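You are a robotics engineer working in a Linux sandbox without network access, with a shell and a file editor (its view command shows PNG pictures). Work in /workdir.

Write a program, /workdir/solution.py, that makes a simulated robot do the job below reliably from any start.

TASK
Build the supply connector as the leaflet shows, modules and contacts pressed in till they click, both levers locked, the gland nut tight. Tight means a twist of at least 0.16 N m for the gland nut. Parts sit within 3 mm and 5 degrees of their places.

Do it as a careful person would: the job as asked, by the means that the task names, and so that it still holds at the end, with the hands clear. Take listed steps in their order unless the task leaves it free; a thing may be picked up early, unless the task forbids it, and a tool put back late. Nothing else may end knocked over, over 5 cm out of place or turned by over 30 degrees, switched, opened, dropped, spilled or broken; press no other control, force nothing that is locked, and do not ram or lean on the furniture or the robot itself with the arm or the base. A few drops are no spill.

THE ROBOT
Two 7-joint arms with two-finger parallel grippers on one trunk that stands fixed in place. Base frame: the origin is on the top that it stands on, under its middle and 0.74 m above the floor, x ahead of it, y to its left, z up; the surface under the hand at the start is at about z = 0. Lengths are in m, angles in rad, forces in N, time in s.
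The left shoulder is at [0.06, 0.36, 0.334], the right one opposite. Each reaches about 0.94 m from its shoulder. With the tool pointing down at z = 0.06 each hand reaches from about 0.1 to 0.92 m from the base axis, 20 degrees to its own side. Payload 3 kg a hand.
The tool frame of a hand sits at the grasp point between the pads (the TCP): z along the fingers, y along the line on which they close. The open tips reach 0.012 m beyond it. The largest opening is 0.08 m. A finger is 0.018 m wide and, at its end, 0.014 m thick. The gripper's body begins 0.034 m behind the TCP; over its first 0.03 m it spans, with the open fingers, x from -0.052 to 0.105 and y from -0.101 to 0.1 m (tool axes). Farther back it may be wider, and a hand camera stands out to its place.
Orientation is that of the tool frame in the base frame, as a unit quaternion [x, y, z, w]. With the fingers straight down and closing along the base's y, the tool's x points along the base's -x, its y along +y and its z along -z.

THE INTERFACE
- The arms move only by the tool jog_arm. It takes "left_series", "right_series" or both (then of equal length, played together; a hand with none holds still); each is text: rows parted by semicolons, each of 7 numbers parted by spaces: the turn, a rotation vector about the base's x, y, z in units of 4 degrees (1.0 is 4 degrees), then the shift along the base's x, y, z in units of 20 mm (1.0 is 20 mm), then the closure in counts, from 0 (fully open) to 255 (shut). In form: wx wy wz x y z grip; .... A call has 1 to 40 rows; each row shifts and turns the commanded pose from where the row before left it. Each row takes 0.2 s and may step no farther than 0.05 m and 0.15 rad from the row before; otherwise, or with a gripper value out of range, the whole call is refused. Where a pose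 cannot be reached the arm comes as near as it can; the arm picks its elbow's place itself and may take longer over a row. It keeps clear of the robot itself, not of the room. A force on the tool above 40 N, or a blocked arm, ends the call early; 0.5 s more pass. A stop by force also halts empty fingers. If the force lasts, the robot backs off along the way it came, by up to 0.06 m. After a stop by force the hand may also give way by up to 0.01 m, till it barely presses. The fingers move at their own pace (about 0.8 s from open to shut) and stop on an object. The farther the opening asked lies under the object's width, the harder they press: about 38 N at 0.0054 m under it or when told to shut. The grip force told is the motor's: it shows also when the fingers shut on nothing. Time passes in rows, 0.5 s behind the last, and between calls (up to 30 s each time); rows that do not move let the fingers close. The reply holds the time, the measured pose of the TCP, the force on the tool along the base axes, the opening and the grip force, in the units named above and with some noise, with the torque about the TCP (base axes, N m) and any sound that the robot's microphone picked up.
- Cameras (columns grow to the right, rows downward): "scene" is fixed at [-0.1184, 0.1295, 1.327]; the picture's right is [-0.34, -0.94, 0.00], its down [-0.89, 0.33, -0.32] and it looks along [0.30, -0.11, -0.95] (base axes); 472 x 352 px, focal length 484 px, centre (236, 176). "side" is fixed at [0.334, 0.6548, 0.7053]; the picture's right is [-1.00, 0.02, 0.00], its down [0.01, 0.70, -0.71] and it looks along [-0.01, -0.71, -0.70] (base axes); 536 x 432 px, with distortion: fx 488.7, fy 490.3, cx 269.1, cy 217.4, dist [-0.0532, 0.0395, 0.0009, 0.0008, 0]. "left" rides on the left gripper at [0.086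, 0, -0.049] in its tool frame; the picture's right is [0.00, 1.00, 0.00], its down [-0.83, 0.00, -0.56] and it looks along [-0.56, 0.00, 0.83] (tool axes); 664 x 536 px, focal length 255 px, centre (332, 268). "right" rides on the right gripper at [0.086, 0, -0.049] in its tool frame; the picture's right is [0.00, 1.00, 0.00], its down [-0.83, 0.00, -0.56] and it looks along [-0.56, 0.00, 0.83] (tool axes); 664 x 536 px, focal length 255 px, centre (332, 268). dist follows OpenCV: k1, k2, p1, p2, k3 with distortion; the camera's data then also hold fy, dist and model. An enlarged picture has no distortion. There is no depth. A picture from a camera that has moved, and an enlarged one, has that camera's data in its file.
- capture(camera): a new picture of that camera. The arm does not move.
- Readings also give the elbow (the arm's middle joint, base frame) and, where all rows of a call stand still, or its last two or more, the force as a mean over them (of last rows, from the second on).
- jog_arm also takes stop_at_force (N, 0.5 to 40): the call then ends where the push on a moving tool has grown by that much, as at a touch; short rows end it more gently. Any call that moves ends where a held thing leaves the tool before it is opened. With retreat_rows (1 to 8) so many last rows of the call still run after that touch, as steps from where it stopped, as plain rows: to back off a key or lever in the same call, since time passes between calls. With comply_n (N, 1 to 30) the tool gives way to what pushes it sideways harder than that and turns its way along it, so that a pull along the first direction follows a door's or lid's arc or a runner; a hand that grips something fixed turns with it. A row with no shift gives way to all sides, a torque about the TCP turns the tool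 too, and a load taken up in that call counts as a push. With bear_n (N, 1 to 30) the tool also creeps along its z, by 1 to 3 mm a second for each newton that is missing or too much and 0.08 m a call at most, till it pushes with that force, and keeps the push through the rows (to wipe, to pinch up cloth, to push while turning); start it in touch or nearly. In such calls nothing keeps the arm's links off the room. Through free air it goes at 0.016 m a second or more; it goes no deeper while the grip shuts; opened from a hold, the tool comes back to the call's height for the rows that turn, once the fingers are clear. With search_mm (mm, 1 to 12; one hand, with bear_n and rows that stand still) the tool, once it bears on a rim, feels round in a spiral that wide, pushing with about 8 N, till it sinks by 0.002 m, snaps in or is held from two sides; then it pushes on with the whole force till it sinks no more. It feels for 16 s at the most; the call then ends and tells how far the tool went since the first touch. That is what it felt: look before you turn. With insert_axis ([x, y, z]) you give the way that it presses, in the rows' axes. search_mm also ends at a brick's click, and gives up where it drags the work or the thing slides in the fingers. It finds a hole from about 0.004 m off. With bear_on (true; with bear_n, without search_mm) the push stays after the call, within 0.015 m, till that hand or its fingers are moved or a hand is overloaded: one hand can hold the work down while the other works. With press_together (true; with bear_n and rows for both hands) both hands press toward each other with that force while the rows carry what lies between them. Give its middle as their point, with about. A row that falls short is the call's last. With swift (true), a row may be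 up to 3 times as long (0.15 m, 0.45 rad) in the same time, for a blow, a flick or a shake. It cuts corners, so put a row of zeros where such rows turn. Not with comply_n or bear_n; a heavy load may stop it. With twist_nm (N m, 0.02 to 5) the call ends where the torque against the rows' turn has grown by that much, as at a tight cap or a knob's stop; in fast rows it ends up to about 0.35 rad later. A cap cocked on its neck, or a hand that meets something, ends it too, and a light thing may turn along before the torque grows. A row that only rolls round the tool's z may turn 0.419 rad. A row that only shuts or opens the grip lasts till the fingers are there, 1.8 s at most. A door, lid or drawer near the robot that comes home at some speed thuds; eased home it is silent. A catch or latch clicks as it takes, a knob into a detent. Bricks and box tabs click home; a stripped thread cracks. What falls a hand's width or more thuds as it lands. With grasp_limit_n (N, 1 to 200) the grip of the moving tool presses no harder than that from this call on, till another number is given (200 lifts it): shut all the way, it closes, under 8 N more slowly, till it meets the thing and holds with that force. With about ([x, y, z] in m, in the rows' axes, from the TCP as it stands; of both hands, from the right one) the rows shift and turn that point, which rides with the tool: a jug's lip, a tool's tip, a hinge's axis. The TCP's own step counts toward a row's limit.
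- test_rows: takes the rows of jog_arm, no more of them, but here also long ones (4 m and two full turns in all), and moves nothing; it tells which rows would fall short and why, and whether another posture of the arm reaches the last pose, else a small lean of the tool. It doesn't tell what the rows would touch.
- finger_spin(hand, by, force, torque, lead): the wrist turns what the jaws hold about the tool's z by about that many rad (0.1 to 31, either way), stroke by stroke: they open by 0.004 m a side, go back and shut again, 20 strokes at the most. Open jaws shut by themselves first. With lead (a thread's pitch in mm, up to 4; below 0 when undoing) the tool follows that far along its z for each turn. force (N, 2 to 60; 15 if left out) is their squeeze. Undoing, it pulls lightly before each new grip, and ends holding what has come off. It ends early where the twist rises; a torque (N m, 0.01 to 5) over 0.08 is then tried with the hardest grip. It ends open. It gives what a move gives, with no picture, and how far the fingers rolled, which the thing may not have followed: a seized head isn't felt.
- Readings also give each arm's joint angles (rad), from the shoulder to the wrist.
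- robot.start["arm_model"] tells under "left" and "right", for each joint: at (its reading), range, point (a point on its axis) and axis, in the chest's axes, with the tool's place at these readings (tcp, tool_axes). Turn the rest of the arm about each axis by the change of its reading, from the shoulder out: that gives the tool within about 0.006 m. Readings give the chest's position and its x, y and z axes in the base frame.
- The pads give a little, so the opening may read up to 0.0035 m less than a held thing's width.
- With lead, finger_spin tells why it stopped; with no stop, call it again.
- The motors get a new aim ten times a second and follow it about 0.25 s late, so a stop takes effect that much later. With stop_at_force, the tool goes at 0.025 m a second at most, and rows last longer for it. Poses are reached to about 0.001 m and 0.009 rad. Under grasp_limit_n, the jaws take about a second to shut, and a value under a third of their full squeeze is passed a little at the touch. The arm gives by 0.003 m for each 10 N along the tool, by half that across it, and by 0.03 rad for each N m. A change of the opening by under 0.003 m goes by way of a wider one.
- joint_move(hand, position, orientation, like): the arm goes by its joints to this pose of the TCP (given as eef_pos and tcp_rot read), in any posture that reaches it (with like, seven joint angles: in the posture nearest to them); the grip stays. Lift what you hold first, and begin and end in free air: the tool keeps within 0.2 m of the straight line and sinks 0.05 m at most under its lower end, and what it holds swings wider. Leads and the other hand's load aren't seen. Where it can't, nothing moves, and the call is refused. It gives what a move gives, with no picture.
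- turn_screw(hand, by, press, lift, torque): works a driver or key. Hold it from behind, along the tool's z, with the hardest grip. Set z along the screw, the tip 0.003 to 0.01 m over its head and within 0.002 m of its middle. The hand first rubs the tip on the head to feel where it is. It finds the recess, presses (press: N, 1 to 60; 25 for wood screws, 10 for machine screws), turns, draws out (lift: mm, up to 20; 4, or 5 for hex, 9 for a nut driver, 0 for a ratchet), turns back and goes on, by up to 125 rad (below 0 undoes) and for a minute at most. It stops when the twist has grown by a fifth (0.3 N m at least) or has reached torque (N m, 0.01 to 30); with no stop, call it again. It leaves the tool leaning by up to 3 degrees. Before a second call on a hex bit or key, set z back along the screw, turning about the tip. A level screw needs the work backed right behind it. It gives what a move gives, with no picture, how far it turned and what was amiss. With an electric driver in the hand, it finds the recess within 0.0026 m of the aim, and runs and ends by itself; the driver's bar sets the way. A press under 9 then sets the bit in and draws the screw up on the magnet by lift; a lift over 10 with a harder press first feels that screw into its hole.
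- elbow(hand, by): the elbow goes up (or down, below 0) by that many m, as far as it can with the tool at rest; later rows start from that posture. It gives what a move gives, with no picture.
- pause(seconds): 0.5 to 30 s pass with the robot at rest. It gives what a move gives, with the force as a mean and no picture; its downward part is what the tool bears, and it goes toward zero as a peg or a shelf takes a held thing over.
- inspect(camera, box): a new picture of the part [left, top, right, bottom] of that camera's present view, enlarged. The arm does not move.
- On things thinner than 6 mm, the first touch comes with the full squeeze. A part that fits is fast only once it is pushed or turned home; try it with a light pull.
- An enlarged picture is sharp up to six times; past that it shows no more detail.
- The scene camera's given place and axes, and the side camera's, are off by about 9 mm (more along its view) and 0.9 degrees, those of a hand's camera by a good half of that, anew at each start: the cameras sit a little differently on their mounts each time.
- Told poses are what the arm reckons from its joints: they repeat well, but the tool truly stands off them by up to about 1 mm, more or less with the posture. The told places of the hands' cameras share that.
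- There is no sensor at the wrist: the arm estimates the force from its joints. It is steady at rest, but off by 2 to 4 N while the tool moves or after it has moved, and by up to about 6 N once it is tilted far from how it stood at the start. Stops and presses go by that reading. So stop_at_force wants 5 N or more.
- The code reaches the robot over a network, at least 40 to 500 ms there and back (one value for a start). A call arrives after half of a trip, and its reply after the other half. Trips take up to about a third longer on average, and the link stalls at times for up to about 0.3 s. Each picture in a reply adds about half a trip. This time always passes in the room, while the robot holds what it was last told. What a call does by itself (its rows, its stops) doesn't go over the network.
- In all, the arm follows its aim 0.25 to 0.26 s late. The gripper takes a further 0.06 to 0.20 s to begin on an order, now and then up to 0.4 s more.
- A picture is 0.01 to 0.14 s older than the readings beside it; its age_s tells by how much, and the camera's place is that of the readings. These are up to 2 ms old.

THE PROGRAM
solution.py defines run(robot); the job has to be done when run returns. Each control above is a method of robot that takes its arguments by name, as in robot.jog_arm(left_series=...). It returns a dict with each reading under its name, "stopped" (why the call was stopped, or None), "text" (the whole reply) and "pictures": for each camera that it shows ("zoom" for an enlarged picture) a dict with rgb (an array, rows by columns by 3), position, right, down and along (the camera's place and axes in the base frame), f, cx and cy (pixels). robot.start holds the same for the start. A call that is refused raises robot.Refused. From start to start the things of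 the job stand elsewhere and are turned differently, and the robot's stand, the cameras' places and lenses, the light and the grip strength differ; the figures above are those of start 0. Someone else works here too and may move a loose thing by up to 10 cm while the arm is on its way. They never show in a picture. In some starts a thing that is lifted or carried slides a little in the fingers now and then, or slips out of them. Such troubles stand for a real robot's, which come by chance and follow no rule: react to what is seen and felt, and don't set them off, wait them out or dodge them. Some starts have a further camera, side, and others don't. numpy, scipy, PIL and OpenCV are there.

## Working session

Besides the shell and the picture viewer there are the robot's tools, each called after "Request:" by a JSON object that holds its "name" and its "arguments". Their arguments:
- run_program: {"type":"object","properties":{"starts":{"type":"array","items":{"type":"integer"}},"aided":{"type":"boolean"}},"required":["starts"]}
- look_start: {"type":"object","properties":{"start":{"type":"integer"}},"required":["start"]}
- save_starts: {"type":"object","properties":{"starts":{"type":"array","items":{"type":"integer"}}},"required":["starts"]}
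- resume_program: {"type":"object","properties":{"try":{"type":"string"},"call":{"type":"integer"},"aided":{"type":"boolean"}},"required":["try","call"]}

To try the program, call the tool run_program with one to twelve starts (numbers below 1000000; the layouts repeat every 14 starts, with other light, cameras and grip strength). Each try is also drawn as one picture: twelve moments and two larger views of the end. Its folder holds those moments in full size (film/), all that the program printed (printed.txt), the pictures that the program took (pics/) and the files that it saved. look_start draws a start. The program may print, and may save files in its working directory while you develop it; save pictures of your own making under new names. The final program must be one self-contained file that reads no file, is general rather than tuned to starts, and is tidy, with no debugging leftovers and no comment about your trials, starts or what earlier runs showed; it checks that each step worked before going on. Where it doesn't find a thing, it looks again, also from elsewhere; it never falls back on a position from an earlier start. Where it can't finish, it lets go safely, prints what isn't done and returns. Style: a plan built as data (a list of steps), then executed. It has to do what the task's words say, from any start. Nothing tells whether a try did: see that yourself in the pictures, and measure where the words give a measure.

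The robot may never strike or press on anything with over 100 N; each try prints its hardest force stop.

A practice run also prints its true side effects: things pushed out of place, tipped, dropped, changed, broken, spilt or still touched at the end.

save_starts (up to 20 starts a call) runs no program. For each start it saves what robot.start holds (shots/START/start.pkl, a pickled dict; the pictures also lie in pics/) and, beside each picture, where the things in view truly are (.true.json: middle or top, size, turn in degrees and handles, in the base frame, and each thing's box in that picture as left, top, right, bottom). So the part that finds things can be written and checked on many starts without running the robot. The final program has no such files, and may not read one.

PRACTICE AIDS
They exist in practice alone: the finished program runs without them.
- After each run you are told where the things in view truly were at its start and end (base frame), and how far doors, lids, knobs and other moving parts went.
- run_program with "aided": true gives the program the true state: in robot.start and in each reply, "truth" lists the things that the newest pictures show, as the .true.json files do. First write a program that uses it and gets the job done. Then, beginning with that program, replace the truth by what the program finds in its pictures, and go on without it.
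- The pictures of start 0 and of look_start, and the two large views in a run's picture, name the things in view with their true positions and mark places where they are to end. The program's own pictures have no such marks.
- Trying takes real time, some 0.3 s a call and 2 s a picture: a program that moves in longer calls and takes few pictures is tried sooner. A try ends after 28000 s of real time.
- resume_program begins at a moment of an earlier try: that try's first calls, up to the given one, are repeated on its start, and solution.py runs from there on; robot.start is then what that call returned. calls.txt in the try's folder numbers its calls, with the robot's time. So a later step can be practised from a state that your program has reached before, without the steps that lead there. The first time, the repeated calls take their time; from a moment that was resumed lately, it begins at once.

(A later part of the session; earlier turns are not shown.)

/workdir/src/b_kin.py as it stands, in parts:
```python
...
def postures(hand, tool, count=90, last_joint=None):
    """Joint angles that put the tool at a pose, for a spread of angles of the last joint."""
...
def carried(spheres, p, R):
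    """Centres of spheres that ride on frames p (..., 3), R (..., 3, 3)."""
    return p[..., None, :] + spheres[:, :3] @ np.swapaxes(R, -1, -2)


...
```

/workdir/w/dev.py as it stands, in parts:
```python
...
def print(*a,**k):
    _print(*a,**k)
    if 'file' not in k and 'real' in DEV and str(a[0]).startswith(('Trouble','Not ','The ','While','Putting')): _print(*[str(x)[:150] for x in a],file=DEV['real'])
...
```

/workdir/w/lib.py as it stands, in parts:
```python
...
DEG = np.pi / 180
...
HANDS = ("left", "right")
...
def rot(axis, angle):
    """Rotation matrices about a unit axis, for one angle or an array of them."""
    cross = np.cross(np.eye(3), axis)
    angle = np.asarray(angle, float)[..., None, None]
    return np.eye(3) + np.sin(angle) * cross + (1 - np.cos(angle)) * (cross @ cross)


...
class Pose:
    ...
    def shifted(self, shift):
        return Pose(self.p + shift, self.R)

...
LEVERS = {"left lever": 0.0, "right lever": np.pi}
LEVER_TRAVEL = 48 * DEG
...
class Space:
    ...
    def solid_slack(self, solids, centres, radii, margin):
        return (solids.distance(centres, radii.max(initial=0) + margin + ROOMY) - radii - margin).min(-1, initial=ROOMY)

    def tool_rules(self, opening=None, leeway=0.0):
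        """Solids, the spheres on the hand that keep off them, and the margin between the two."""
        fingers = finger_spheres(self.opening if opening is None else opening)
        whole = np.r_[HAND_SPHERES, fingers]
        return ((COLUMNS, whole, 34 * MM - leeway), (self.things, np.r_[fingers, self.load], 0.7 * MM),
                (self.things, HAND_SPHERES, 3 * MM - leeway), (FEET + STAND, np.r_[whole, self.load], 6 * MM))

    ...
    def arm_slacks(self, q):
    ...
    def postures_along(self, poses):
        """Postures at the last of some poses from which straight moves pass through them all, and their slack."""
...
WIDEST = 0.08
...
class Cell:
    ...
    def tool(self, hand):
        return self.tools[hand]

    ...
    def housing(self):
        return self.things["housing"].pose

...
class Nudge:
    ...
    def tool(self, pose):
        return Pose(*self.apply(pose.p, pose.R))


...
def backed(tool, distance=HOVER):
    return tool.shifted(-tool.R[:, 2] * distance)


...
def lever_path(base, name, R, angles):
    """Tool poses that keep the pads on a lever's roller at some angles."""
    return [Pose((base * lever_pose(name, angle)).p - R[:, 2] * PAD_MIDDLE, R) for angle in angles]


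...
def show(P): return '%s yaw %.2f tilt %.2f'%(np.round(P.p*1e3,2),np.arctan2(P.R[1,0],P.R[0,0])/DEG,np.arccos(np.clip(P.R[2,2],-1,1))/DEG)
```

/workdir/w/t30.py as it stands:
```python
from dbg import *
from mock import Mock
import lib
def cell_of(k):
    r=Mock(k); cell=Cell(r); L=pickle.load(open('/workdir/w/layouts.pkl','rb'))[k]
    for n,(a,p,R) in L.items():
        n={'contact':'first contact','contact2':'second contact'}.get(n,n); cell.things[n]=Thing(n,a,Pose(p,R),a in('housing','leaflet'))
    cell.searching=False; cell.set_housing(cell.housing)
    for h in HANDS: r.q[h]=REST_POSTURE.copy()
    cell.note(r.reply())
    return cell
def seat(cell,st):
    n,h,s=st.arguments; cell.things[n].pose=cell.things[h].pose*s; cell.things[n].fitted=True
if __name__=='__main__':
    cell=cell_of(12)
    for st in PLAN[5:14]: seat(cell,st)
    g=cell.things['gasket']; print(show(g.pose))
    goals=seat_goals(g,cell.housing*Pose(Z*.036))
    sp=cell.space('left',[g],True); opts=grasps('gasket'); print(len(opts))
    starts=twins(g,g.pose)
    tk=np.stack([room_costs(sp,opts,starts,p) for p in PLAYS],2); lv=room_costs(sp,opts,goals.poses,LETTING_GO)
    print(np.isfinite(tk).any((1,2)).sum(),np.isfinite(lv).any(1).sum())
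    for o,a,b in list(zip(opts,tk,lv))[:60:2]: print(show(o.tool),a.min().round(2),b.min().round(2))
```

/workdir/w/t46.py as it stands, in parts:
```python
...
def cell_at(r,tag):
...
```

```bash
cd /workdir; cat src/h_grasps.py; cat src/e_paths.py
```

```text
# ------------------------------------------------------------------ grasps

HOVER = 0.055
LEANS = np.radians([0, 15, 30, 35, 40, 45, 50, 60, 75, 90, 105, 120, 130, 135, 140, 145, 150, 165, 180])
PLAYS = np.array([16, 10, 6, 4]) * MM      # by how much the fingers open wider than a part that they take
LETTING_GO = 4 * MM


def spots(xs, ys, zs, cost=lambda x, y, z: 0):
    return [(x, y, z, cost(x, y, z)) for x, y, z in product(xs, ys, zs)]


# For each kind: closing lines, each with the width and with places for the middle of the pads and their costs.
# All is in mm and in the part's axes.
GRIPS = {
    "frame": [(X, 38.6, spots([0], range(-56, 57, 14), (20, 22, 9), lambda x, y, z: abs(y) / 30 + abs(z - 20) / 5)),
              (Y, 43.2, spots([0], [0], [19], lambda x, y, z: 3))],
    "module": [(X, 30, spots([0], (-5.5, 0, 5.5), (10, 20, 27, 32), lambda x, y, z: abs(y) / 5 + abs(z - 27) / 6)),
               (Y, 18, spots((-6, 0, 6), [0], (10, 20, 30), lambda x, y, z: 2 + abs(x) / 6)),
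               (Z, 36, spots([0], (-5.5, 5.5), [18]))],
    "contact": [(X, 11, spots([0], (0, -4, 4, -6, 6, -8, 8), (24, 28, 32), lambda x, y, z: y * y / 16 + abs(z - 28) / 6)),
                (X, 8, spots([0], (-7, 7, -9, 9), [5], lambda x, y, z: 9)), (Z, 34, spots((-5.5, -8), [0], [17]))],
    "gasket": [(X, 57.2, spots([0], range(-20, 21, 10), (9.5, 10.5), lambda x, y, z: abs(y) / 10 + z - 9.5)),
               (Y, 5.2, spots((-10, 0, 10), (-79.5, 79.5), [10.5], lambda x, y, z: 3 + abs(x) / 10)),
               (X, 5.2, spots((-26, 26), (-30, 0, 30), [10.5], lambda x, y, z: 3 + abs(y) / 30))],
    "hood": [(X, 55.4, spots([0], range(-36, 37, 12), [52], lambda x, y, z: abs(y) / 10)),
             *[(rot(Z, yaw * DEG) @ X, 27.8, spots([0], [0], (77, 80), lambda x, y, z: z / 3 - 23)) for yaw in range(0, 180, 30)]],
    "plug": [(X, 18.8, spots([0], (-5, 0, 5), (12, 18, 23), lambda x, y, z: abs(y) / 2.5 + abs(z - 23) / 6)),
             (Z, 24, spots([-3], [0], [12]))],
    "nut": [(X, 34, spots([0], (-5, 0, 5), (8, 11.5, 14), lambda x, y, z: abs(y) / 2 + abs(z - 11.5) / 3)),
            (Y, 39.3, spots([0], [0], [9], lambda x, y, z: 4)), (Z, 26, spots([0], [0], [13]))],
}


@dataclass
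class Grasp:
    tool: Pose          # in the part's axes
    width: float
    cost: float = 0.0
    openings: tuple = (0, np.inf)       # between which the fingers get past the part


@dataclass
class Goals:
    """Poses that a part may be brought to, each with a surcharge, and the height from which it comes down to them."""
    poses: list
    surcharges: np.ndarray
    approach: float


@dataclass(frozen=True)
class Nudge:
    """By how much the hand stands off a grasp where there is no room for it; the closing fingers bring the part along."""
    skew: float = 0.0       # about the vertical
    offset: float = 0.0     # along the closing line
    leeway: float = 0.0     # how much of the safety margin round the hand's body is given up

    def apply(self, p, R):
        R = rot(Z, self.skew) @ R
        return p + R[..., 1] * self.offset, R

    def tool(self, pose):
        return Pose(*self.apply(pose.p, pose.R))


NUDGES = sorted((Nudge(skew * DEG, offset * MM, leeway * MM)
                 for skew, offset, leeway in product((0, 17, -17, 30, -30), (0, 12, -12, 26, -26), (0, 4))),
                key=lambda nudge: (nudge.leeway, abs(nudge.skew) + 30 * abs(nudge.offset)))


@dataclass
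class Pick:
    """How a hand takes a part."""
    hand: str
    grasp: Grasp
    nudge: Nudge
    pose: Pose          # the part's, among those in which it looks the same
    opening: float
    postures: np.ndarray


@cache
def grasps(kind):
    """The grasps in which the hand's body keeps off the part, the cheapest first."""
    def gap(tool, spheres):
        return (SHAPES[kind].solids.distance(tool(spheres[:, :3])) - spheres[:, 3]).min()

    found = []
    for line, width, places in GRIPS[kind]:
        by_the_ends = line is Z
        leans = np.unique([LEANS, -LEANS]) if SHAPES[kind].symmetry or not by_the_ends else [0]
        for (*spot, cost), lean, closing in product(places, leans, (line, -line)):
            along = rot(line, lean) @ (X if by_the_ends else -Z)
            tool = Pose(np.array(spot) * MM - along * PAD_MIDDLE, np.c_[np.cross(closing, along), closing, along])
            openings = [opening for opening in width * MM + PLAYS if all(
                gap(backed(tool, back), finger_spheres(opening)) > 0.7 * MM for back in (0, 8 * MM, 16 * MM))]
            if openings and gap(tool, HAND_SPHERES) > 2 * MM:
                widest = WIDEST if openings[0] == width * MM + PLAYS[0] else openings[0]
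                found.append(Grasp(tool, width * MM, cost + (6 if by_the_ends else 3 * abs(lean)), (openings[-1], widest)))
    return sorted(found, key=lambda grasp: grasp.cost)


def twins(thing, pose):
    """The poses in which a thing looks the same; a round one has its x level in the first."""
    if thing.shape.symmetry == 0:
        pose = pose * Pose(R=rot(Z, np.arctan2(-pose.R[2, 0], pose.R[2, 1] + 1e-9)))
    angles = np.linspace(0, 2 * np.pi, thing.shape.symmetry or 24, endpoint=False)
    poses = look_alikes(thing.shape, pose) if thing.kind in ("gasket", "plug") else [pose]
    return [pose * Pose(R=rot(Z, angle)) for pose in poses for angle in angles]


def backed(tool, distance=HOVER):
    return tool.shifted(-tool.R[:, 2] * distance)


def room_costs(space, options, poses, play, nudge=None):
    """What it costs for want of room to use each grasp (rows) on a part at each of some poses; inf if it can't be.

    The hand leaves straight up. To take a part (with a nudge, which may be none at all) it comes along its fingers.
    """
    part_p, part_R = np.array([pose.p for pose in poses]), np.array([pose.R for pose in poses])
    p = part_p + np.einsum("kij,nj->nki", part_R, [grasp.tool.p for grasp in options])
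    p, R = (nudge or Nudge()).apply(p, part_R @ np.array([grasp.tool.R for grasp in options])[:, None])
    wider, leeway = (play + 2 * abs(nudge.offset), nudge.leeway) if nudge else (play, 0)
    checks = [(0, 0, wider), (0, 0, -MM), (0.4 * HOVER, 0, LETTING_GO)]
    checks += [(0, 0.4 * HOVER, wider), (0, HOVER, wider)] * bool(nudge)
    widths = np.array([[grasp.width] for grasp in options])
    possible = np.array([[not nudge or grasp.openings[0] <= grasp.width + wider <= grasp.openings[1]] for grasp in options])
    slack = np.where(possible & (R[..., 2, 2] < -0.4) & (np.abs(R[..., 2, 1]) < 0.4), ROOMY, -1)
    for width, (up, back, extra) in product(np.unique(widths), checks):
        rows = (widths == width) & (slack > 0)
        if rows.any():
            there = space.tool_slack(p[rows] + Z * up - R[rows][..., 2] * back, R[rows], width + extra, leeway)
            slack[rows] = np.minimum(slack[rows], there)
    return np.where(slack > 0, MM / (np.abs(slack) + MM) + 4 * np.abs(R[..., 2, 1]) + 1 + R[..., 2, 2], np.inf)


def handiest(cell, space, tools, costs, approach=None, start=None):
    """Cost and number of the best of some tool poses that an arm can come to, and its postures on the way there.

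    It comes down from a height, or else along its fingers.
    """
    best = np.inf, None, None
    for k in np.argsort(costs)[:24]:
        if costs[k] < best[0] - 0.5:
            way = [tools[k].shifted(Z * (approach or HOVER))] + [backed(tools[k])] * (approach is None)
            q, cost = cell.ranked(space.hand, *space.postures_along([tools[k], *way]), start)
            if len(q) and costs[k] + 0.5 * cost[0] < best[0]:
                best = costs[k] + 0.5 * cost[0], k, q
    return best


def plan_pick(cell, thing, goals, nudge=Nudge()):
    """The handiest way to take a thing so that it can be brought to one of some goals; None if there is none."""
    starts, random = twins(thing, thing.pose), np.random.default_rng(cell.tries)
    spaces = {hand: cell.space(hand, [thing], other_at_rest=True) for hand in HANDS}
    whims = dict(zip(HANDS, random.uniform(0, max(cell.tries - 1, 0), 2)))
    plays = PLAYS[:2] if nudge.skew else PLAYS
    best_cost, best, options = np.inf, None, grasps(thing.kind)
    for first in range(0, len(options), 40):
        batch = [grasp for grasp in options[first:first + 40] if grasp.cost < best_cost - 1.5]
        if not batch:
            break
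        taking = np.stack([room_costs(spaces["left"], batch, starts, play, nudge) + 0.7 * k
                           for k, play in enumerate(plays)], 2)
        usable = np.flatnonzero(np.isfinite(taking).any((1, 2)))
        if not len(usable):
            continue
        batch, taking = [batch[n] for n in usable], taking[usable]
        leaving = room_costs(spaces["left"], batch, goals.poses, LETTING_GO) + goals.surcharges
        own = [grasp.cost for grasp in batch] + random.uniform(0, max(cell.tries - 1, 0), len(batch))
        least = own + taking.min((1, 2)) + leaving.min(1)
        for n, hand in product(np.argsort(least)[:12], HANDS):
            if least[n] + whims[hand] < best_cost - 1.5:
                grasp, space = batch[n], spaces[hand]
                tools = [nudge.tool(pose * grasp.tool) for pose in starts]
                cost, k, q = handiest(cell, space, tools, taking[n].min(1), start=REST_POSTURE)
                if cost < np.inf:
                    tools = [pose * grasp.tool for pose in goals.poses]
                    cost += own[n] + whims[hand] + handiest(cell, space, tools, leaving[n], goals.approach, q[0])[0]
                if cost < best_cost:
                    opening = grasp.width + plays[taking[n, k].argmin()] + 2 * abs(nudge.offset)
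                    best_cost, best = cost, Pick(hand, grasp, nudge, starts[k], opening, q)
    DEBUG("pick", thing.name, best and (best.hand, show(best.grasp.tool), round(best.opening * 1e3), round(best_cost, 1), nudge))
    return best


def plan_delivery(cell, hand, goals):
    """The number of the best goal for the part as it sits in the fingers, and the postures above it; or Nones."""
    thing, held = cell.loads[hand]
    space, grasp = cell.space(hand), Grasp(held.inv(), max(cell.opening(hand), thing.width))
    space.load = space.load[:0]
    costs = room_costs(space, [grasp], goals.poses, LETTING_GO)[0] + goals.surcharges
    return handiest(cell, space, [pose * grasp.tool for pose in goals.poses], costs, goals.approach)[1:]


def ways_to_lie(thing):
    """The attitudes in which a part may be put down, the most useful first."""
    if thing.kind == "contact":
        return [ON_FACE, np.eye(3)]
    return [np.eye(3), *SORTS[thing.kind].tumbles, UPSIDE_DOWN]


def free_spots(cell, thing):
    """Goals for putting a thing down on open bench."""
    solids = cell.solids([thing]) + FEET + STAND + COLUMNS
    places = np.array(list(product(np.arange(0.2, 0.49, 0.02), cell.housing.p[1] + np.arange(-0.44, 0.45, 0.02), [0.004])))
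    room = solids.distance(places, 0.2) - thing.shape.radius
    merit = np.minimum(room, 0.08) - 0.04 * np.linalg.norm(places - thing.middle, axis=1)
    poses, surcharges = [], []
    for _ in range(4):
        k = merit.argmax()
        for (rank, attitude), yaw in product(enumerate(ways_to_lie(thing)), np.arange(12) * 30 * DEG):
            for spin in (0, np.pi) if attitude[2, 2] < 0.9 else (0,):
                pose = resting(thing.shape, rot(Z, yaw) @ attitude @ rot(Z, spin)).shifted(places[k] * [1, 1, 0])
                if solids.distance(pose(thing.shape.skin), 0.02).min() > 8 * MM:
                    poses += [pose.shifted(Z * drop * MM) for drop in (0, 4)]
                    surcharges += [5 * rank + 20 * (0.08 - merit[k]) + drop for drop in (0, 4)]
        merit = merit - 0.05 * (np.linalg.norm(places - places[k], axis=1) < 0.12)
    return Goals(poses or [thing.pose], np.array(surcharges or [0.0]), HOVER)


# ------------------------------------------------------------------- paths

JOINT_WEIGHT = np.array([1.0, 1.0, 0.8, 1.0, 0.5, 0.5, 0.3])
ROOMY = 0.03


def sphere_gap(a, radii_a, b, radii_b):
    """Smallest gap between two sets of spheres, for each of a number of postures."""
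    squares = (a ** 2).sum(-1)[..., None] + (b ** 2).sum(-1)[..., None, :] - 2 * a @ np.swapaxes(b, -1, -2)
    return (np.sqrt(np.maximum(squares, 0)) - radii_a[:, None] - radii_b).min((-1, -2))


class Space:
    """What one arm has to keep clear of. A slack is the room left beyond the safety margin, up to ROOMY."""

    def __init__(self, hand, things, other_arm, opening, load=None):
        self.hand, self.other_arm, self.opening = hand, other_arm, opening
        self.things = things
        self.load = np.zeros((0, 4)) if load is None else load

    def solid_slack(self, solids, centres, radii, margin):
        return (solids.distance(centres, radii.max(initial=0) + margin + ROOMY) - radii - margin).min(-1, initial=ROOMY)

    def tool_rules(self, opening=None, leeway=0.0):
        """Solids, the spheres on the hand that keep off them, and the margin between the two."""
        fingers = finger_spheres(self.opening if opening is None else opening)
        whole = np.r_[HAND_SPHERES, fingers]
        return ((COLUMNS, whole, 34 * MM - leeway), (self.things, np.r_[fingers, self.load], 0.7 * MM),
                (self.things, HAND_SPHERES, 3 * MM - leeway), (FEET + STAND, np.r_[whole, self.load], 6 * MM))

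    def tool_slack(self, p, R, opening=None, leeway=0.0):
        """The slack of the hand at some poses; where it is below zero, it is not reckoned to the end."""
        slack = np.full(p.shape[:-1], ROOMY)
        R = np.broadcast_to(R, slack.shape + (3, 3))
        for solids, spheres, margin in self.tool_rules(opening, leeway):
            rows = slack > 0
            there = self.solid_slack(solids, carried(spheres, p[rows], R[rows]), spheres[:, 3], margin)
            slack[rows] = np.minimum(slack[rows], there)
        return slack

    def arm_slacks(self, q):
        centres = arm_spheres(link_frames(self.hand, q))
        links, outer, moving = (LINK_OF > 0) & (LINK_OF < 6), (LINK_OF > 1) & (LINK_OF < 6), LINK_OF > 0
        inner, far = LINK_OF < 2, LINK_OF > 3
        return [self.solid_slack(self.things, centres[:, links], LINK_RADII[links], 22 * MM),
                self.solid_slack(STAND, centres[:, outer], LINK_RADII[outer], 30 * MM),
                self.solid_slack(FEET, centres[:, outer], LINK_RADII[outer], 40 * MM),
                sphere_gap(centres[:, moving], LINK_RADII[moving], self.other_arm, LINK_RADII) - 40 * MM,
                sphere_gap(centres[:, inner], LINK_RADII[inner], centres[:, far], LINK_RADII[far]) - 27 * MM,
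                (joint_room(q) - 0.04) * 0.2]

    def slacks(self, q):
        """For each posture (rows), its slack by each of the rules for the arm and the hand."""
        p, R = tool_frames(self.hand, q)
        of_hand = [self.solid_slack(solids, carried(spheres, p, R), spheres[:, 3], margin)
                   for solids, spheres, margin in self.tool_rules()]
        return np.stack(self.arm_slacks(q) + of_hand, 1)

    def postures_along(self, poses):
        """Postures at the last of some poses from which straight moves pass through them all, and their slack."""
        q = postures(self.hand, poses[0], 60)
        slack = np.full(len(q), ROOMY)
        for pose in [poses[0], *stages(poses)]:
            if len(q):
                q, arrived = follow(self.hand, q, pose)
                slack = np.minimum.reduce([slack, *self.arm_slacks(q)])
                q, slack = q[arrived & (slack > 0)], slack[arrived & (slack > 0)]
        return q, slack


def between(a, b, share):
    return Pose(a.p + (b.p - a.p) * share, turn(turn_of(b.R @ a.R.T) * share) @ a.R)


def stages(poses, shift=0.04, angle=0.3):
    """Closely spaced poses along straight moves through some poses, without the first."""
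    for a, b in zip(poses, poses[1:]):
        count = int(np.ceil(max(np.divide(a.gap(b), (shift, angle)).max(), 1)))
        yield from (between(a, b, (k + 1) / count) for k in range(count))


def travel(a, b):
    return np.linalg.norm((a - b) * JOINT_WEIGHT, axis=-1)


def find_path(space, start, goals, headroom, tries=40):
    """Postures that lead by straight joint moves from the start to one of the goals, or None.

    Trees grow from both ends until they meet. The tool rises at most by the headroom above the higher end.
    """
    ends = np.r_[[start], goals]
    end_slacks = space.slacks(ends) - MM
    highest = tool_frames(space.hand, ends)[0][:, 2].max()
    ceiling = max(min(highest + headroom, 0.6), highest + 0.04)

    def free_part(a, b):
        q = np.linspace(a, b, int(np.abs(b - a).max() / 0.03) + 2)
        wanted = np.minimum((end_slacks + 0.025 * travel(q[:, None], ends)[..., None]).min(1), 0.6 * ROOMY)
        free = (space.slacks(q) >= wanted).all(1) & (tool_frames(space.hand, q)[0][:, 2] < ceiling)
        return (b, True) if free.all() else (q[max(free.argmin() - 3, 0)], False)

    def shortened(path):
        last = next(k for k in range(len(path) - 1, 0, -1) if k == 1 or free_part(path[0], path[k])[1])
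        return [path[last]] + (shortened(path[last:]) if last < len(path) - 1 else [])

    for goal in goals:
        if free_part(start, goal)[1]:
            return [goal]
    trees = [[[start]], [[goal] for goal in goals]]
    random = np.random.default_rng(tries)
    for attempt in range(tries):
        goal = goals[random.integers(len(goals))]
        aim = start + (goal - start) * random.uniform(0.2, 0.8)
        aim = np.clip(aim + random.normal(0, 0.1 + attempt / 120, 7) / JOINT_WEIGHT ** 0.5, JOINT_LOW, JOINT_HIGH)
        if attempt % 3 < 2:
            p, R = tool_frames(space.hand, aim)
            lifted = Pose([*p[:2], min(ceiling - 0.03, random.uniform(0.15, 0.45))], R)
            aim = np.clip(follow(space.hand, aim[None], lifted)[0][0], JOINT_LOW + 0.15, JOINT_HIGH - 0.15)
        grown = {}
        for side in (attempt % 2, 1 - attempt % 2):
            branch = min(trees[side], key=lambda path: travel(path[-1], aim))
            aim, met = free_part(branch[-1], aim)
            grown[side] = branch + [aim]
            trees[side].append(grown[side])
        if met:
            return shortened(grown[0] + grown[1][-2::-1])
    return None


def gentle_legs(hand, a, b):
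    """Splits a joint move until the tool stays close to the straight line of each leg."""
    p = tool_frames(hand, np.linspace(a, b, 11))[0]
    bulge = np.linalg.norm(p - np.linspace(p[0], p[-1], 11), axis=1).max()
    if bulge < 0.06 and p[:, 2].min() > p[[0, -1], 2].min() - 0.02 and np.abs(b - a).max() < 1.6:
        return [b]
    return gentle_legs(hand, a, (a + b) / 2) + gentle_legs(hand, (a + b) / 2, b)
```

```bash
cd /workdir; cat w/t46.py; cat w/dev.py | head -120; cat w/build.sh; ls runs | tail -12; free -m
```

```text
from t30 import *
import dbg
def cell_at(r,tag):
    d,calls,n,now,pics=pickle.load(open(dbg.run_dir(r)+'/s%s.pkl'%tag,'rb'))
    def dec(x):
        if isinstance(x,dict): return {k:dec(v) for k,v in x.items()}
        if isinstance(x,tuple):
            if x[0]=='Pose': return Pose(x[1],x[2])
            if x[0]=='Thing': return Thing(**dec(x[1]))
            return tuple(dec(v) for v in x[1])
        return x
    class R: start={**now,'pictures':pics}; Refused=RuntimeError
    cell=Cell(R); cell.__dict__.update(dec(d)); return cell
if __name__=='__main__':
  for tag in ('18_0','18_1'):
    cell=cell_at('039',tag); sp=cell.space('right'); q=cell.joints('right')[None]
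    print(q,sp.arm_slack(q),sp.tool_slack(*tool_frames('right',q)), cell.tool('right').p)
    c=arm_spheres(link_frames('right',q))[0]
    for n,t in list(cell.things.items()):
        d=t.solids().distance(c)-LINK_RADII
        if d[LINK_OF<6].min()<.03: print(n,[int(d[LINK_OF==k].min()*1e3) for k in range(7)])
    print([int((FEET.distance(c)-LINK_RADII)[LINK_OF==k].min()*1e3) for k in range(7)])


# ===== development hooks =====
import pickle, time, traceback, sys
np.set_printoptions(precision=4,suppress=True,linewidth=200)
def short(r): return ' | '.join(l for l in r['text'].split('\n') if not l.startswith(('left_','right_','chest','clock','left joints allow','right joints allow')))
def show(P): return '%s yaw %.2f tilt %.2f'%(np.round(P.p*1e3,2),np.arctan2(P.R[1,0],P.R[0,0])/DEG,np.arccos(np.clip(P.R[2,2],-1,1))/DEG)
DEBUG=print
DEV=dict(n=0,calls=0,log=open('calls.log','w'),tag='',truth={})
def gaps(cell,h,q):
    c=arm_spheres(link_frames(h,q)); T=tool_frames(h,q); o=HANDS[1-HANDS.index(h)]; oc=arm_spheres(link_frames(o,cell.joints(o)))
    f=lambda a:'%d@%d'%(a.min()*1e3,a.argmin()); out=''
    for nm,S in (('feet',FEET),('stand',STAND)):
        d=S.distance(c)-LINK_RADII
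        out+=' %s links %s hand %s'%(nm,[f(d[:,LINK_OF==k].min(1)) for k in range(2,6)],f((S.distance(carried(HAND_SPHERES,*T))-HAND_SPHERES[:,3]).min(1)))
    g=lambda i,j:f(sphere_gap(c[:,LINK_OF==i],LINK_RADII[LINK_OF==i],c[:,LINK_OF==j],LINK_RADII[LINK_OF==j]))
    return out+' other '+f(sphere_gap(c[:,LINK_OF>0],LINK_RADII[LINK_OF>0],oc,LINK_RADII))+' self %s'%{(i,j):g(i,j) for i,j in ((0,5),(0,6),(1,4),(1,5),(1,6),(2,6),(4,6))}+' room '+f(joint_room(q))
_ask=Cell.ask
def ask(self,control,**k):
    DEV['calls']+=1
    h=k.get('hand') or k.get('camera') or ('left' if 'left_series' in k else 'right')
    try: r=_ask(self,control,**k)
    except Exception as e:
        print('EXC',DEV['calls'],control,e,file=DEV['log'],flush=True); DEV['calls']-=1
        if control=='joint_move': print('EXC from',self.joints(h).tolist(),'to',np.round(k['like'],3).tolist(),gaps(self,h,np.linspace(self.joints(h),k['like'],30)),file=DEV['log'],flush=True)
        raise
    o={a:(len(b.split(';')) if a.endswith('series') else b) for a,b in k.items() if a not in('position','orientation','like','hand','camera')}
    if h in HANDS:
        print(DEV['calls'],'t=%.1f'%r['clock'],control,h,o,'p',np.round(self.tool(h).p*1e3,1),'F',r[h+'_contact_force'],'open %.1f'%(r[h+'_opening']*1e3),'g',r[h+'_grasp_force'],('q %s drift %.2f'%(r[h+'_joint angles'],np.abs(self.joints(h)-k['like']).max()) if control=='joint_move' else ''),'' if control in('inspect','capture') else short(r),file=DEV['log'],flush=True)
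    if r.get('truth'): DEV['truth']=r['truth']
    return r
Cell.ask=ask
_look=Cell.look
def look(self,hand,box=None):
    v=_look(self,hand,box); DEV['n']+=1; v.id=DEV['n']
    pic=self.now['pictures'][hand if box is None else 'zoom']
    pickle.dump(dict(png=cv2.imencode('.png',v.rgb)[1],pic={a:b for a,b in pic.items() if a!='rgb'},hand=hand,mount=(self.mounts[hand].p,self.mounts[hand].R),
        blinds=[(p.p,p.R,h,r) for p,h,r in v.blinds.items],tool=(self.tool(hand).p,self.tool(hand).R),opening=self.opening(hand),call=DEV['calls'],truth=self.now.get('truth'),
        things={n:(t.kind,t.pose.p,t.pose.R,t.fitted) for n,t in self.things.items()},
        load=self.loads[hand] and (self.loads[hand][0].name,self.loads[hand][1].p,self.loads[hand][1].R),caller=[f.name for f in traceback.extract_stack()[-5:-1]]),open('v%03d.pkl'%DEV['n'],'wb'))
    print('     view',DEV['n'],file=DEV['log'],flush=True)
    return v
Cell.look=look
def dump(cell,tag):
    d={k:v for k,v in cell.__dict__.items() if k not in('robot','now')}
    def enc(x):
        if isinstance(x,Pose): return ('Pose',x.p,x.R)
        if isinstance(x,Thing): return ('Thing',{k:enc(v) for k,v in x.__dict__.items()})
        if isinstance(x,dict): return {k:enc(v) for k,v in x.items()}
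        if isinstance(x,tuple): return ('tuple',[enc(v) for v in x])
        return x
    pickle.dump((enc(d),DEV['calls'],DEV['n'],{k:v for k,v in cell.now.items() if k!='pictures'},cell.robot.start['pictures']),open(f's{tag}.pkl','wb')); _print('STATE',tag,'call',DEV['calls'])
def restore(robot,path):
    d,DEV['calls'],DEV['n'],now,pics=pickle.load(open(path,'rb'))
    def dec(x):
        if isinstance(x,dict): return {k:dec(v) for k,v in x.items()}
        if isinstance(x,tuple):
            if x[0]=='Pose': return Pose(x[1],x[2])
            if x[0]=='Thing': return Thing(**dec(x[1]))
            return tuple(dec(v) for v in x[1])
        return x
    robot.start.update({**now,**robot.start,'pictures':pics})
    cell=Cell(robot); cell.__dict__.update(dec(d))
    for h,l in cell.loads.items():
        if l: cell.loads[h]=cell.things[l[0].name],l[1]
    return cell
def from_truth(cell,robot):
    LAY=pickle.load(open('/workdir/w/layouts.pkl','rb'))
    for k,L in LAY.items():
        c=[t['centre'] for t in robot.start['truth'] if t['name']=='connector leaflet'][0]
        a,p,R=L['leaflet']
        if np.linalg.norm((p+R@[.0965,0,0]-c)[:2])<.003: break
    print('layout',k)
    for n,(a,p,R) in L.items():
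        n={'contact':'first contact','contact2':'second contact'}.get(n,n); cell.things[n]=Thing(n,a,Pose(p,R),a in('housing','leaflet'))
    cell.searching=False; cell.set_housing(cell.housing)
def checkpoint(cell,step):
    n=[s.title for s in PLAN].index(step.title)
    dump(cell,'%d_%d'%(n,cell.tries)); return 'step %d cpu %d'%(n,time.process_time())
_print=print
def print(*a,**k):
    _print(*a,**k)
    if 'file' not in k and 'real' in DEV and str(a[0]).startswith(('Trouble','Not ','The ','While','Putting')): _print(*[str(x)[:150] for x in a],file=DEV['real'])
DEBUG=_print
#!/bin/bash
# build.sh            -> w/lib.py
# build.sh final      -> solution.py without hooks
# build.sh dev [file] -> solution.py with hooks (and a driver)
cd /workdir; cat src/[a-z]_*.py > w/lib.py
if [ "$1" = final ]; then grep -v '^ *DEBUG(' w/lib.py > solution.py; fi
if [ "$1" = dev ]; then cat w/lib.py w/dev.py $2 w/tail.py > solution.py; fi
cat >> w/lib.py <<'F'

DEBUG=print
def show(P): return '%s yaw %.2f tilt %.2f'%(np.round(P.p*1e3,2),np.arctan2(P.R[1,0],P.R[0,0])/DEG,np.arccos(np.clip(P.R[2,2],-1,1))/DEG)
F
040_start57
040_start62
040_start63
040_start65
040_start68
041_start71
041_start76
041_start77
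041_start79
041_start80
041_start82
041_start83
               total        used        free      shared  buff/cache   available
Mem:            3984         299        3770          13          77        3685
Swap:              0           0           0
```

```bash
cd /workdir/w; ./build.sh; cat ../src/b_kin.py | sed -n 60,143p; cat > t60.py <<'E'
from t46 import *
cell=cell_at('041_start71','17_0')
print(show(cell.housing))
lever=cell.things['right lever']
outward=cell.housing.R @ rot(Z, LEVERS[lever.name]) @ Y
print(outward)
for hand, lean, side in product(HANDS, np.radians([5,15,25, 35, 45, 55]), (1, -1)):
    along, closing = -Z * np.cos(lean) - outward * np.sin(lean), side * np.cross(outward, Z)
    R = np.c_[np.cross(closing, along), closing, along]
    path = lever_path(cell.housing, lever.name, R, np.linspace(LEVER_TRAVEL, 0, 5))
    path = [backed(path[0], 0.04), *path, backed(path[-1])]
    space = cell.space(hand, [lever], other_at_rest=True)
    P=np.array([tool.p for tool in path])
    sl=[space.solid_slack(s,carried(sp,P,np.broadcast_to(R,(len(P),3,3))),sp[:,3],m).min() for s,sp,m in space.tool_rules(WIDEST)]
    q,s=space.postures_along(path)
    q0=postures(hand,path[-2],60)
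    print(hand,round(lean/DEG),side,np.round(np.array(sl)*1e3,1),len(q),len(q0), np.round(np.array(space.arm_slacks(q0))[:,np.array(space.arm_slacks(q0)).min(0).argmax()]*1e3) if len(q0) else '')
E
python t60.py
```

```text
               wrist + axes[5] @ WRIST]
    return [(p * MIRROR[hand], R * MIRROR[hand][:, None]) for p, R in zip(origins, axes)]


def tool_frames(hand, q):
    p, R = link_frames(hand, q)[-1]
    return p, R * MIRROR[hand]


def postures(hand, tool, count=90, last_joint=None):
    """Joint angles that put the tool at a pose, for a spread of angles of the last joint."""
    mirror = MIRROR[hand]
    q7 = np.linspace(JOINT_LOW[6], JOINT_HIGH[6], count) if last_joint is None else last_joint
    R6 = (tool.R * np.outer(mirror, mirror)) @ rot(Z, -q7)
    back = np.einsum("nji,nj->ni", R6, SHOULDER - tool.p * mirror + R6 @ WRIST)
    upper, fore = np.linalg.norm(UPPER_ARM), np.linalg.norm(FOREARM)
    cos_elbow = ((back ** 2).sum(1) - upper ** 2 - fore ** 2) / (2 * upper * fore)
    q4 = np.arccos(np.clip(cos_elbow, -1, 1)) + np.arctan2(*UPPER_ARM[::2]) - np.arctan2(*FOREARM[::2])
    seen = -(rot(Y, -q4) @ UPPER_ARM + FOREARM)
    sin_q5 = -back[:, 1] / seen[:, 0]
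    valid = (np.abs(cos_elbow) < 1) & (np.abs(sin_q5) < 1)
    near = np.arcsin(np.clip(sin_q5, -1, 1))
    found = []
    for q5 in (near, np.copysign(np.pi, near) - near):
        q6 = np.arctan2(seen[:, 0] * np.cos(q5), seen[:, 2]) - np.arctan2(back[:, 0], back[:, 2])
        q6 = (q6 + 1) % (2 * np.pi) - 1
        R3 = R6 @ rot(Y, -q6) @ rot(Z, -q5) @ rot(Y, -q4)
        for sign in (1, -1):
            q1 = np.arctan2(sign * R3[:, 1, 2], sign * R3[:, 0, 2])
            q2 = sign * np.arccos(np.clip(R3[:, 2, 2], -1, 1))
            q3 = np.arctan2(sign * R3[:, 2, 1], -sign * R3[:, 2, 0])
            found.append(np.c_[q1, q2, q3, q4, q5, q6, q7][valid])
    q = np.concatenate(found)
    return q[joint_room(q) > 0]


def joint_room(q):
    return np.minimum(q - JOINT_LOW, JOINT_HIGH - q).min(-1)


def follow(hand, q, tool):
    """Moves postures q (n, 7) as little as possible to a nearby tool pose; also tells which got there."""
    q = q.copy()
    twist = MIRROR[hand].prod()
    for _ in range(6):
        frames = link_frames(hand, q)
        p, R = frames[-1][0], frames[-1][1] * MIRROR[hand]
        error = np.c_[tool.p - p, 0.5 * np.cross(R.transpose(0, 2, 1), tool.R.T).sum(1)]
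        axes = np.stack([R_[..., k] for (_, R_), k in zip(frames, (2, 1, 2, 1, 2, 1, 2))], 1) * twist
        levers = p[:, None] - np.stack([origin for origin, _ in frames], 1)
        jacobian = np.concatenate([np.cross(axes, levers), axes], 2)
        normal = jacobian.transpose(0, 2, 1) @ jacobian + 1e-4 * np.eye(6)
        q += np.clip((jacobian @ np.linalg.solve(normal, error[..., None]))[..., 0], -0.3, 0.3)
    return q, (np.linalg.norm(error[:, :3], axis=1) < MM) & (np.linalg.norm(error[:, 3:], axis=1) < 0.01)


def finger_spheres(opening):
    one = FINGER_SPHERES + [0, opening / 2, 0, 0]
    return np.r_[one, one * [1, -1, 1, 1]]


def carried(spheres, p, R):
    """Centres of spheres that ride on frames p (..., 3), R (..., 3, 3)."""
    return p[..., None, :] + spheres[:, :3] @ np.swapaxes(R, -1, -2)


def arm_spheres(frames):
    """Centres (..., n, 3) of the spheres round an arm's links and, roughly, its hand."""
    return np.concatenate([carried(spheres, p, R) for spheres, (p, R) in zip(LINK_SPHERES, frames)], -2)


def arm_feet():
    feet = Solids()
    for side in (360, -360):
        feet += post(70, (0, 60), (60, side)) + post(60, (0, 145), (60, side))
        feet += block((-95, 82), (side - 95, side + 95), (0, 20))
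        feet += block((-85, 30), (side - 65, side + 65), (0, 85))
    return feet


FEET = arm_feet()
COLUMNS = post(70, (50, 330), (60, 360)) + post(70, (50, 330), (60, -360))     # the robot keeps its hands off these
STAND = (post(48, (0, 90)) + block((-110, 69), 26, (84, 108))
         + Solids([(Pose([-0.085, 0, 0.51], rot(Y, -0.19)), np.array([0.016, 0.016, 0.42]), True)]))
[ 254.73 -179.73    0.  ] yaw 0.07 tilt 0.00
[ 0.0012 -1.      0.    ]
left 5 1 [ -3.7   5.7 -17.2  29.1] 2 12 [ 30.  30.  30.   3. 201. 112.]
left 5 -1 [ -3.7   5.7 -29.7  29.1] 2 21 [ 30.  30.  30.   3. 200.  80.]
left 15 1 [-11.1   4.9  -6.5  25.1] 0 11 [ 30.  30.  30.  -3. 208.  71.]
left 15 -1 [-11.1   4.9 -15.9  25.1] 0 17 [ 30.  30.  30.  -4. 208.  82.]
left 25 1 [-14.    4.3   5.   21.7] 0 10 [ 30.  30.  30. -12. 211.  53.]
left 25 -1 [-14.    4.3  -4.8  21.7] 0 12 [ 30.  30.  30. -14. 211.  70.]
left 35 1 [-13.4   4.   -2.8  19.2] 0 0 
left 35 -1 [-13.4   4.    3.5  19.2] 0 0 
left 45 1 [-14.    3.9 -13.7  18. ] 0 0 
left 45 -1 [-14.    3.9  14.9  18. ] 0 0 
left 55 1 [-14.1   4.  -32.8  16.2] 0 0 
left 55 -1 [-14.1   4.    8.   16.2] 0 0 
right 5 1 [ -3.7   5.7 -17.2  29.1] 0 38 [ 30.  30.  30. 424.  16.  33.]
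right 5 -1 [ -3.7   5.7 -29.7  29.1] 0 44 [ 30.  30.  30. 428.  16.  24.]
right 15 1 [-11.1   4.9  -6.5  25.1] 0 46 [ 30.  30.  12. 461.  10.  18.]
right 15 -1 [-11.1   4.9 -15.9  25.1] 1 62 [ 30.  30.  15. 459.  10.  19.]
right 25 1 [-14.    4.3   5.   21.7] 4 53 [ 30.  30.  30. 458.   7.  11.]
right 25 -1 [-14.    4.3  -4.8  21.7] 4 60 [ 30.  30.  12. 465.   7.  31.]
right 35 1 [-13.4   4.   -2.8  19.2] 9 51 [ 30.  30.  12. 465.   8.  44.]
right 35 -1 [-13.4   4.    3.5  19.2] 12 54 [ 30.  30.  30. 468.   8.  35.]
right 45 1 [-14.    3.9 -13.7  18. ] 6 48 [ 23.  30.  30. 468.  12.  39.]
right 45 -1 [-14.    3.9  14.9  18. ] 7 49 [ 30.  30.  29. 465.  12.  35.]
right 55 1 [-14.1   4.  -32.8  16.2] 0 54 [ 30.  30.  30. 430.  20.  11.]
right 55 -1 [-14.1   4.    8.   16.2] 0 57 [ 30.  30.  30. 420.  20.  13.]
```

```bash
cd /workdir/w; grep -n "LEVER" ../src/c_parts.py; sed -n 1,50p ../src/b_kin.py; cat > t60.py <<'E'
from t46 import *
cell=cell_at('041_start71','17_0')
lever=cell.things['right lever']
outward=cell.housing.R @ rot(Z, LEVERS[lever.name]) @ Y
hand='right'
space = cell.space(hand, [lever], other_at_rest=True)
for lean, side in product(np.radians([-10,0,5,15,25, 35, 45, 55]), (1, -1)):
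    along, closing = -Z * np.cos(lean) - outward * np.sin(lean), side * np.cross(outward, Z)
    R = np.c_[np.cross(closing, along), closing, along]
    path = lever_path(cell.housing, lever.name, R, np.linspace(LEVER_TRAVEL, 0, 5))
    path = [backed(path[0], 0.04), *path, backed(path[-1]), path[-1].shifted(Z*.04)]
    P=np.array([tool.p for tool in path])
    sl=[space.solid_slack(s,carried(sp,P,np.broadcast_to(R,(len(P),3,3))),sp[:,3],m) for s,sp,m in space.tool_rules(WIDEST)]
    print(round(lean/DEG),side,'col',np.round(sl[0]*1e3),'things',np.round(sl[2]*1e3))
print(P)
E
python t60.py
```

```text
141:LEVERS = {"left lever": 0.0, "right lever": np.pi}
142:LEVER_TRAVEL = 48 * DEG
143:LEVER_WIDTH = 67 * MM
158:    return Pose(R=rot(Z, LEVERS[name])) * Pose([0, 60 * MM, 23 * MM], rot(X, angle)) * ROLLER


# -------------------------------------------------------------------- arms

JOINT_LOW = np.array([-2.862, -1.728, -2.862, 0.105, -2.862, -0.576, -3.648])
JOINT_HIGH = np.array([2.862, 1.728, 2.862, 3.037, 2.862, 3.124, 2.077])
SHOULDER = np.array([0.06, -0.36, 0.334])
UPPER_ARM = np.array([0.0825, 0, 0.316])
FOREARM = np.array([-0.0825, 0, 0.384])
WRIST = np.array([-0.088, 0, 0.2068])
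MIRROR = {"right": np.array([1.0, 1, 1]), "left": np.array([1.0, -1, 1])}
CAMERA = Pose([0.08585, 0, -0.04947], rot(Y, -34.21 * DEG) @ rot(Z, 90 * DEG))


def beads(a, b, radius, count):
    """Spheres (x, y, z, radius) along a line given in mm."""
    return np.c_[np.linspace(a, b, count), np.full(count, radius)] * MM


def rim(y):
    """Spheres along the rim of the wrist's drum."""
    return np.array([[29 * np.cos(angle), y, 29 * np.sin(angle), 22] for angle in np.arange(6) * 60 * DEG]) * MM


LINK_SPHERES = [
    np.r_[beads((0, 0, -190), (0, -35, -75), 57, 3), beads((0, -70, 0), (0, -40, 0), 60, 2)],
    np.r_[beads((0, 70, 0), (0, 40, 0), 60, 2), beads((0, 35, 75), (0, 0, 160), 57, 3)],
    np.r_[beads((0, 0, -110), (0, 0, -70), 57, 2), beads((42, 35, -35), (82, 55, 0), 57, 2)],
    np.r_[beads((0, -55, 0), (-42, -35, 40), 57, 2), beads((-82, 0, 80), (-82, 0, 120), 57, 2)],
    np.r_[beads((0, 0, -230), (0, 15, -205), 56, 2), beads((0, 62, -170), (0, 92, -60), 36, 5),
          beads((0, 80, 0), (0, 50, 0), 52, 2), rim(104)],
    np.r_[beads((0, 0, 0), (-45, 0, 0), 50, 2), beads((-88, 0, -45), (-88, 0, 25), 48, 3), rim(-36)],
    np.r_[beads((0, 0, -140), (0, 0, -140), 50, 1), beads((0, -72, -115), (0, 72, -115), 33, 4),
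          beads((0, -72, -65), (0, 72, -65), 35, 4), beads((-38, 0, -58), (92, 0, -62), 22, 4),
          beads((0, -45, -8), (0, 45, -8), 22, 4)],
]
LINK_OF = np.concatenate([np.full(len(spheres), link) for link, spheres in enumerate(LINK_SPHERES)])
LINK_RADII = np.concatenate(LINK_SPHERES)[:, 3]
HAND_SPHERES = np.concatenate([
    beads((0, 0, -150), (0, 0, -125), 46, 2), beads((0, -78, -122), (0, 78, -122), 24, 6),
    beads((0, -80, -80), (0, 80, -80), 25, 8), beads((0, -30, -80), (0, 30, -80), 32, 3),
    *[beads((x, -91, -46), (x, 91, -46), 12, 14) for x in (-9, 9)],
    *[beads((-43, y, -68), (-43, y, -51), 11, 2) for y in (-9, 9)],
    beads((35, 0, -86), (70, 0, -72), 9, 3), beads((92, -4, -62), (92, 4, -62), 18, 2)])
FINGER_SPHERES = np.concatenate([
    *[beads((x, y, -2), (x, y, 9), 3.6, 4) for x in (-5.6, 0, 5.6) for y in (3.5, 11)],
    *[beads((x, 13, -8), (x, 20, -21), 5, 4) for x in (-5, 5)], beads((0, 16, -27), (0, 16, -27), 11, 1)])


def link_frames(hand, q):
-10 1 col [22. 17. 12.  8.  6.  5. 10.  5.] things [ 26.  -8. -16. -26. -31. -30.   4. -10.]
-10 -1 col [22. 17. 12.  8.  6.  5. 10.  5.] things [ 13. -26. -21. -31. -42. -45. -14. -18.]
0 1 col [12. 12.  7.  4.  2.  1.  1.  1.] things [ 30.  -2.  -8. -18. -22. -20.  13.  -2.]
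0 -1 col [12. 12.  7.  4.  2.  1.  1.  1.] things [ 30.  -9. -18. -15. -26. -38.   6.  -5.]
5 1 col [ 7.  9.  4.  1. -1. -2. -4. -2.] things [ 30.   2.  -4. -15. -17. -15.  17.   2.]
5 -1 col [ 7.  9.  4.  1. -1. -2. -4. -2.] things [ 30.  -2.  -9.  -9. -18. -30.  19.   4.]
15 1 col [ -4.  -0.  -4.  -6.  -7.  -7. -11.  -7.] things [30.  9.  1. -6. -7. -5. 30. 11.]
15 -1 col [ -4.  -0.  -4.  -6.  -7.  -7. -11.  -7.] things [ 30.   9.  10.   7.  -4. -16.  30.  24.]
25 1 col [-10.  -7.  -9. -10. -11. -11. -14. -11.] things [30. 14.  8.  5.  5.  7. 30. 21.]
25 -1 col [-10.  -7.  -9. -10. -11. -11. -14. -11.] things [30. 16. 22. 19.  7. -5. 30. 30.]
35 1 col [-13. -10. -11. -12. -13. -13. -13. -13.] things [30. 19. 17. 16.  9. -3. 30. 30.]
35 -1 col [-13. -10. -11. -12. -13. -13. -13. -13.] things [30. 23. 30. 27. 15.  3. 30. 30.]
45 1 col [-14. -11. -13. -14. -14. -14. -12. -14.] things [ 30.  25.  15.   3.  -8. -14.  23.  17.]
45 -1 col [-14. -11. -13. -14. -14. -14. -12. -14.] things [30. 29. 30. 30. 24. 15. 30. 30.]
55 1 col [-13. -13. -14. -14. -14. -14. -10. -14.] things [ 23.   9.   1.  -9. -21. -33.  -1.   1.]
55 -1 col [-13. -13. -14. -14. -14. -14. -10. -14.] things [30. 30. 30. 30. 20.  8. 30. 30.]
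[[ 0.2549 -0.3119  0.0931]
 [ 0.2549 -0.2792  0.0701]
 [ 0.2549 -0.2878  0.0615]
 [ 0.2549 -0.2944  0.0513]
 [ 0.2549 -0.2987  0.04  ]
 [ 0.2549 -0.3006  0.028 ]
 [ 0.2549 -0.3457  0.0596]
 [ 0.2549 -0.3006  0.068 ]]
```

```bash
cd /workdir/w; grep -n "STATE 1[4-7]" ../runs/041_start71/calls.log; cat tail.py; cat r.py; grep -rn "keeps\|itself\|clear of" ../runs/*/calls.log | cut -c1-420 | head -12; sed -n 135,160p ../src/c_parts.py
```

```text
606:STATE 14_0 call 320
699:STATE 15_0 call 377
752:STATE 16_0 call 407
776:STATE 17_0 call 426
781:STATE 17_1 call 427
786:STATE 17_2 call 428
790:STATE 17_3 call 428
794:STATE 17_4 call 428
798:STATE 17_5 call 428


_run=run
def run(robot):
    real=sys.stdout; sys.stdout=DEV['log']
    DEV['real']=real
    try: _run(robot); print('END',file=DEV['log'])
    except Exception as e:
        traceback.print_exc(file=DEV['log']); print('CRASH',repr(e)[:200],file=real)
    finally:
        DEV['log'].flush(); sys.stdout=real
def run(robot): execute(restore(robot,'/workdir/runs/036_start54/s14_0.pkl'), PLAN[14:])
    lines = [[[0, -210, z], [0, 210, z]] for z in (0, 99, 188, 297)]
    lines += [[[0, y, 0], [0, y, 275]] for y in (-210, -100, 0, 100, 210)]
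    solids = block((0, 6), 210, (0, 297)).placed(sheet) + block((125, 195), 210, (0, 250))
    return Shape(solids, sheet(np.array(lines) * MM), symmetry=1)


LEVERS = {"left lever": 0.0, "right lever": np.pi}
LEVER_TRAVEL = 48 * DEG
LEVER_WIDTH = 67 * MM
ROLLER = Pose([0, 58 * MM, 3 * MM], rot(Y, 90 * DEG))


def lever_shape():
    """A locking lever, in the axes of the roller that is its handle."""
    arms = Solids()
    for x in ((29, 33.5), (-33.5, -29)):
        arms += block(x, (-6, 60), 7) + block(x, (0, 38), 4.5).placed(Pose([0, 52 * MM, 4 * MM], rot(X, 134 * DEG)))
    return Shape(post(5.8, (-30, 30)) + arms.placed(ROLLER.inv()), np.r_[polygon(5.8, -29, 8), polygon(5.8, 29, 8)],
                 ((5.8, -28, 28),), 1)


def lever_pose(name, angle):
    """A lever in the housing's axes, raised from its open position by an angle."""
    return Pose(R=rot(Z, LEVERS[name])) * Pose([0, 60 * MM, 23 * MM], rot(X, angle)) * ROLLER
```

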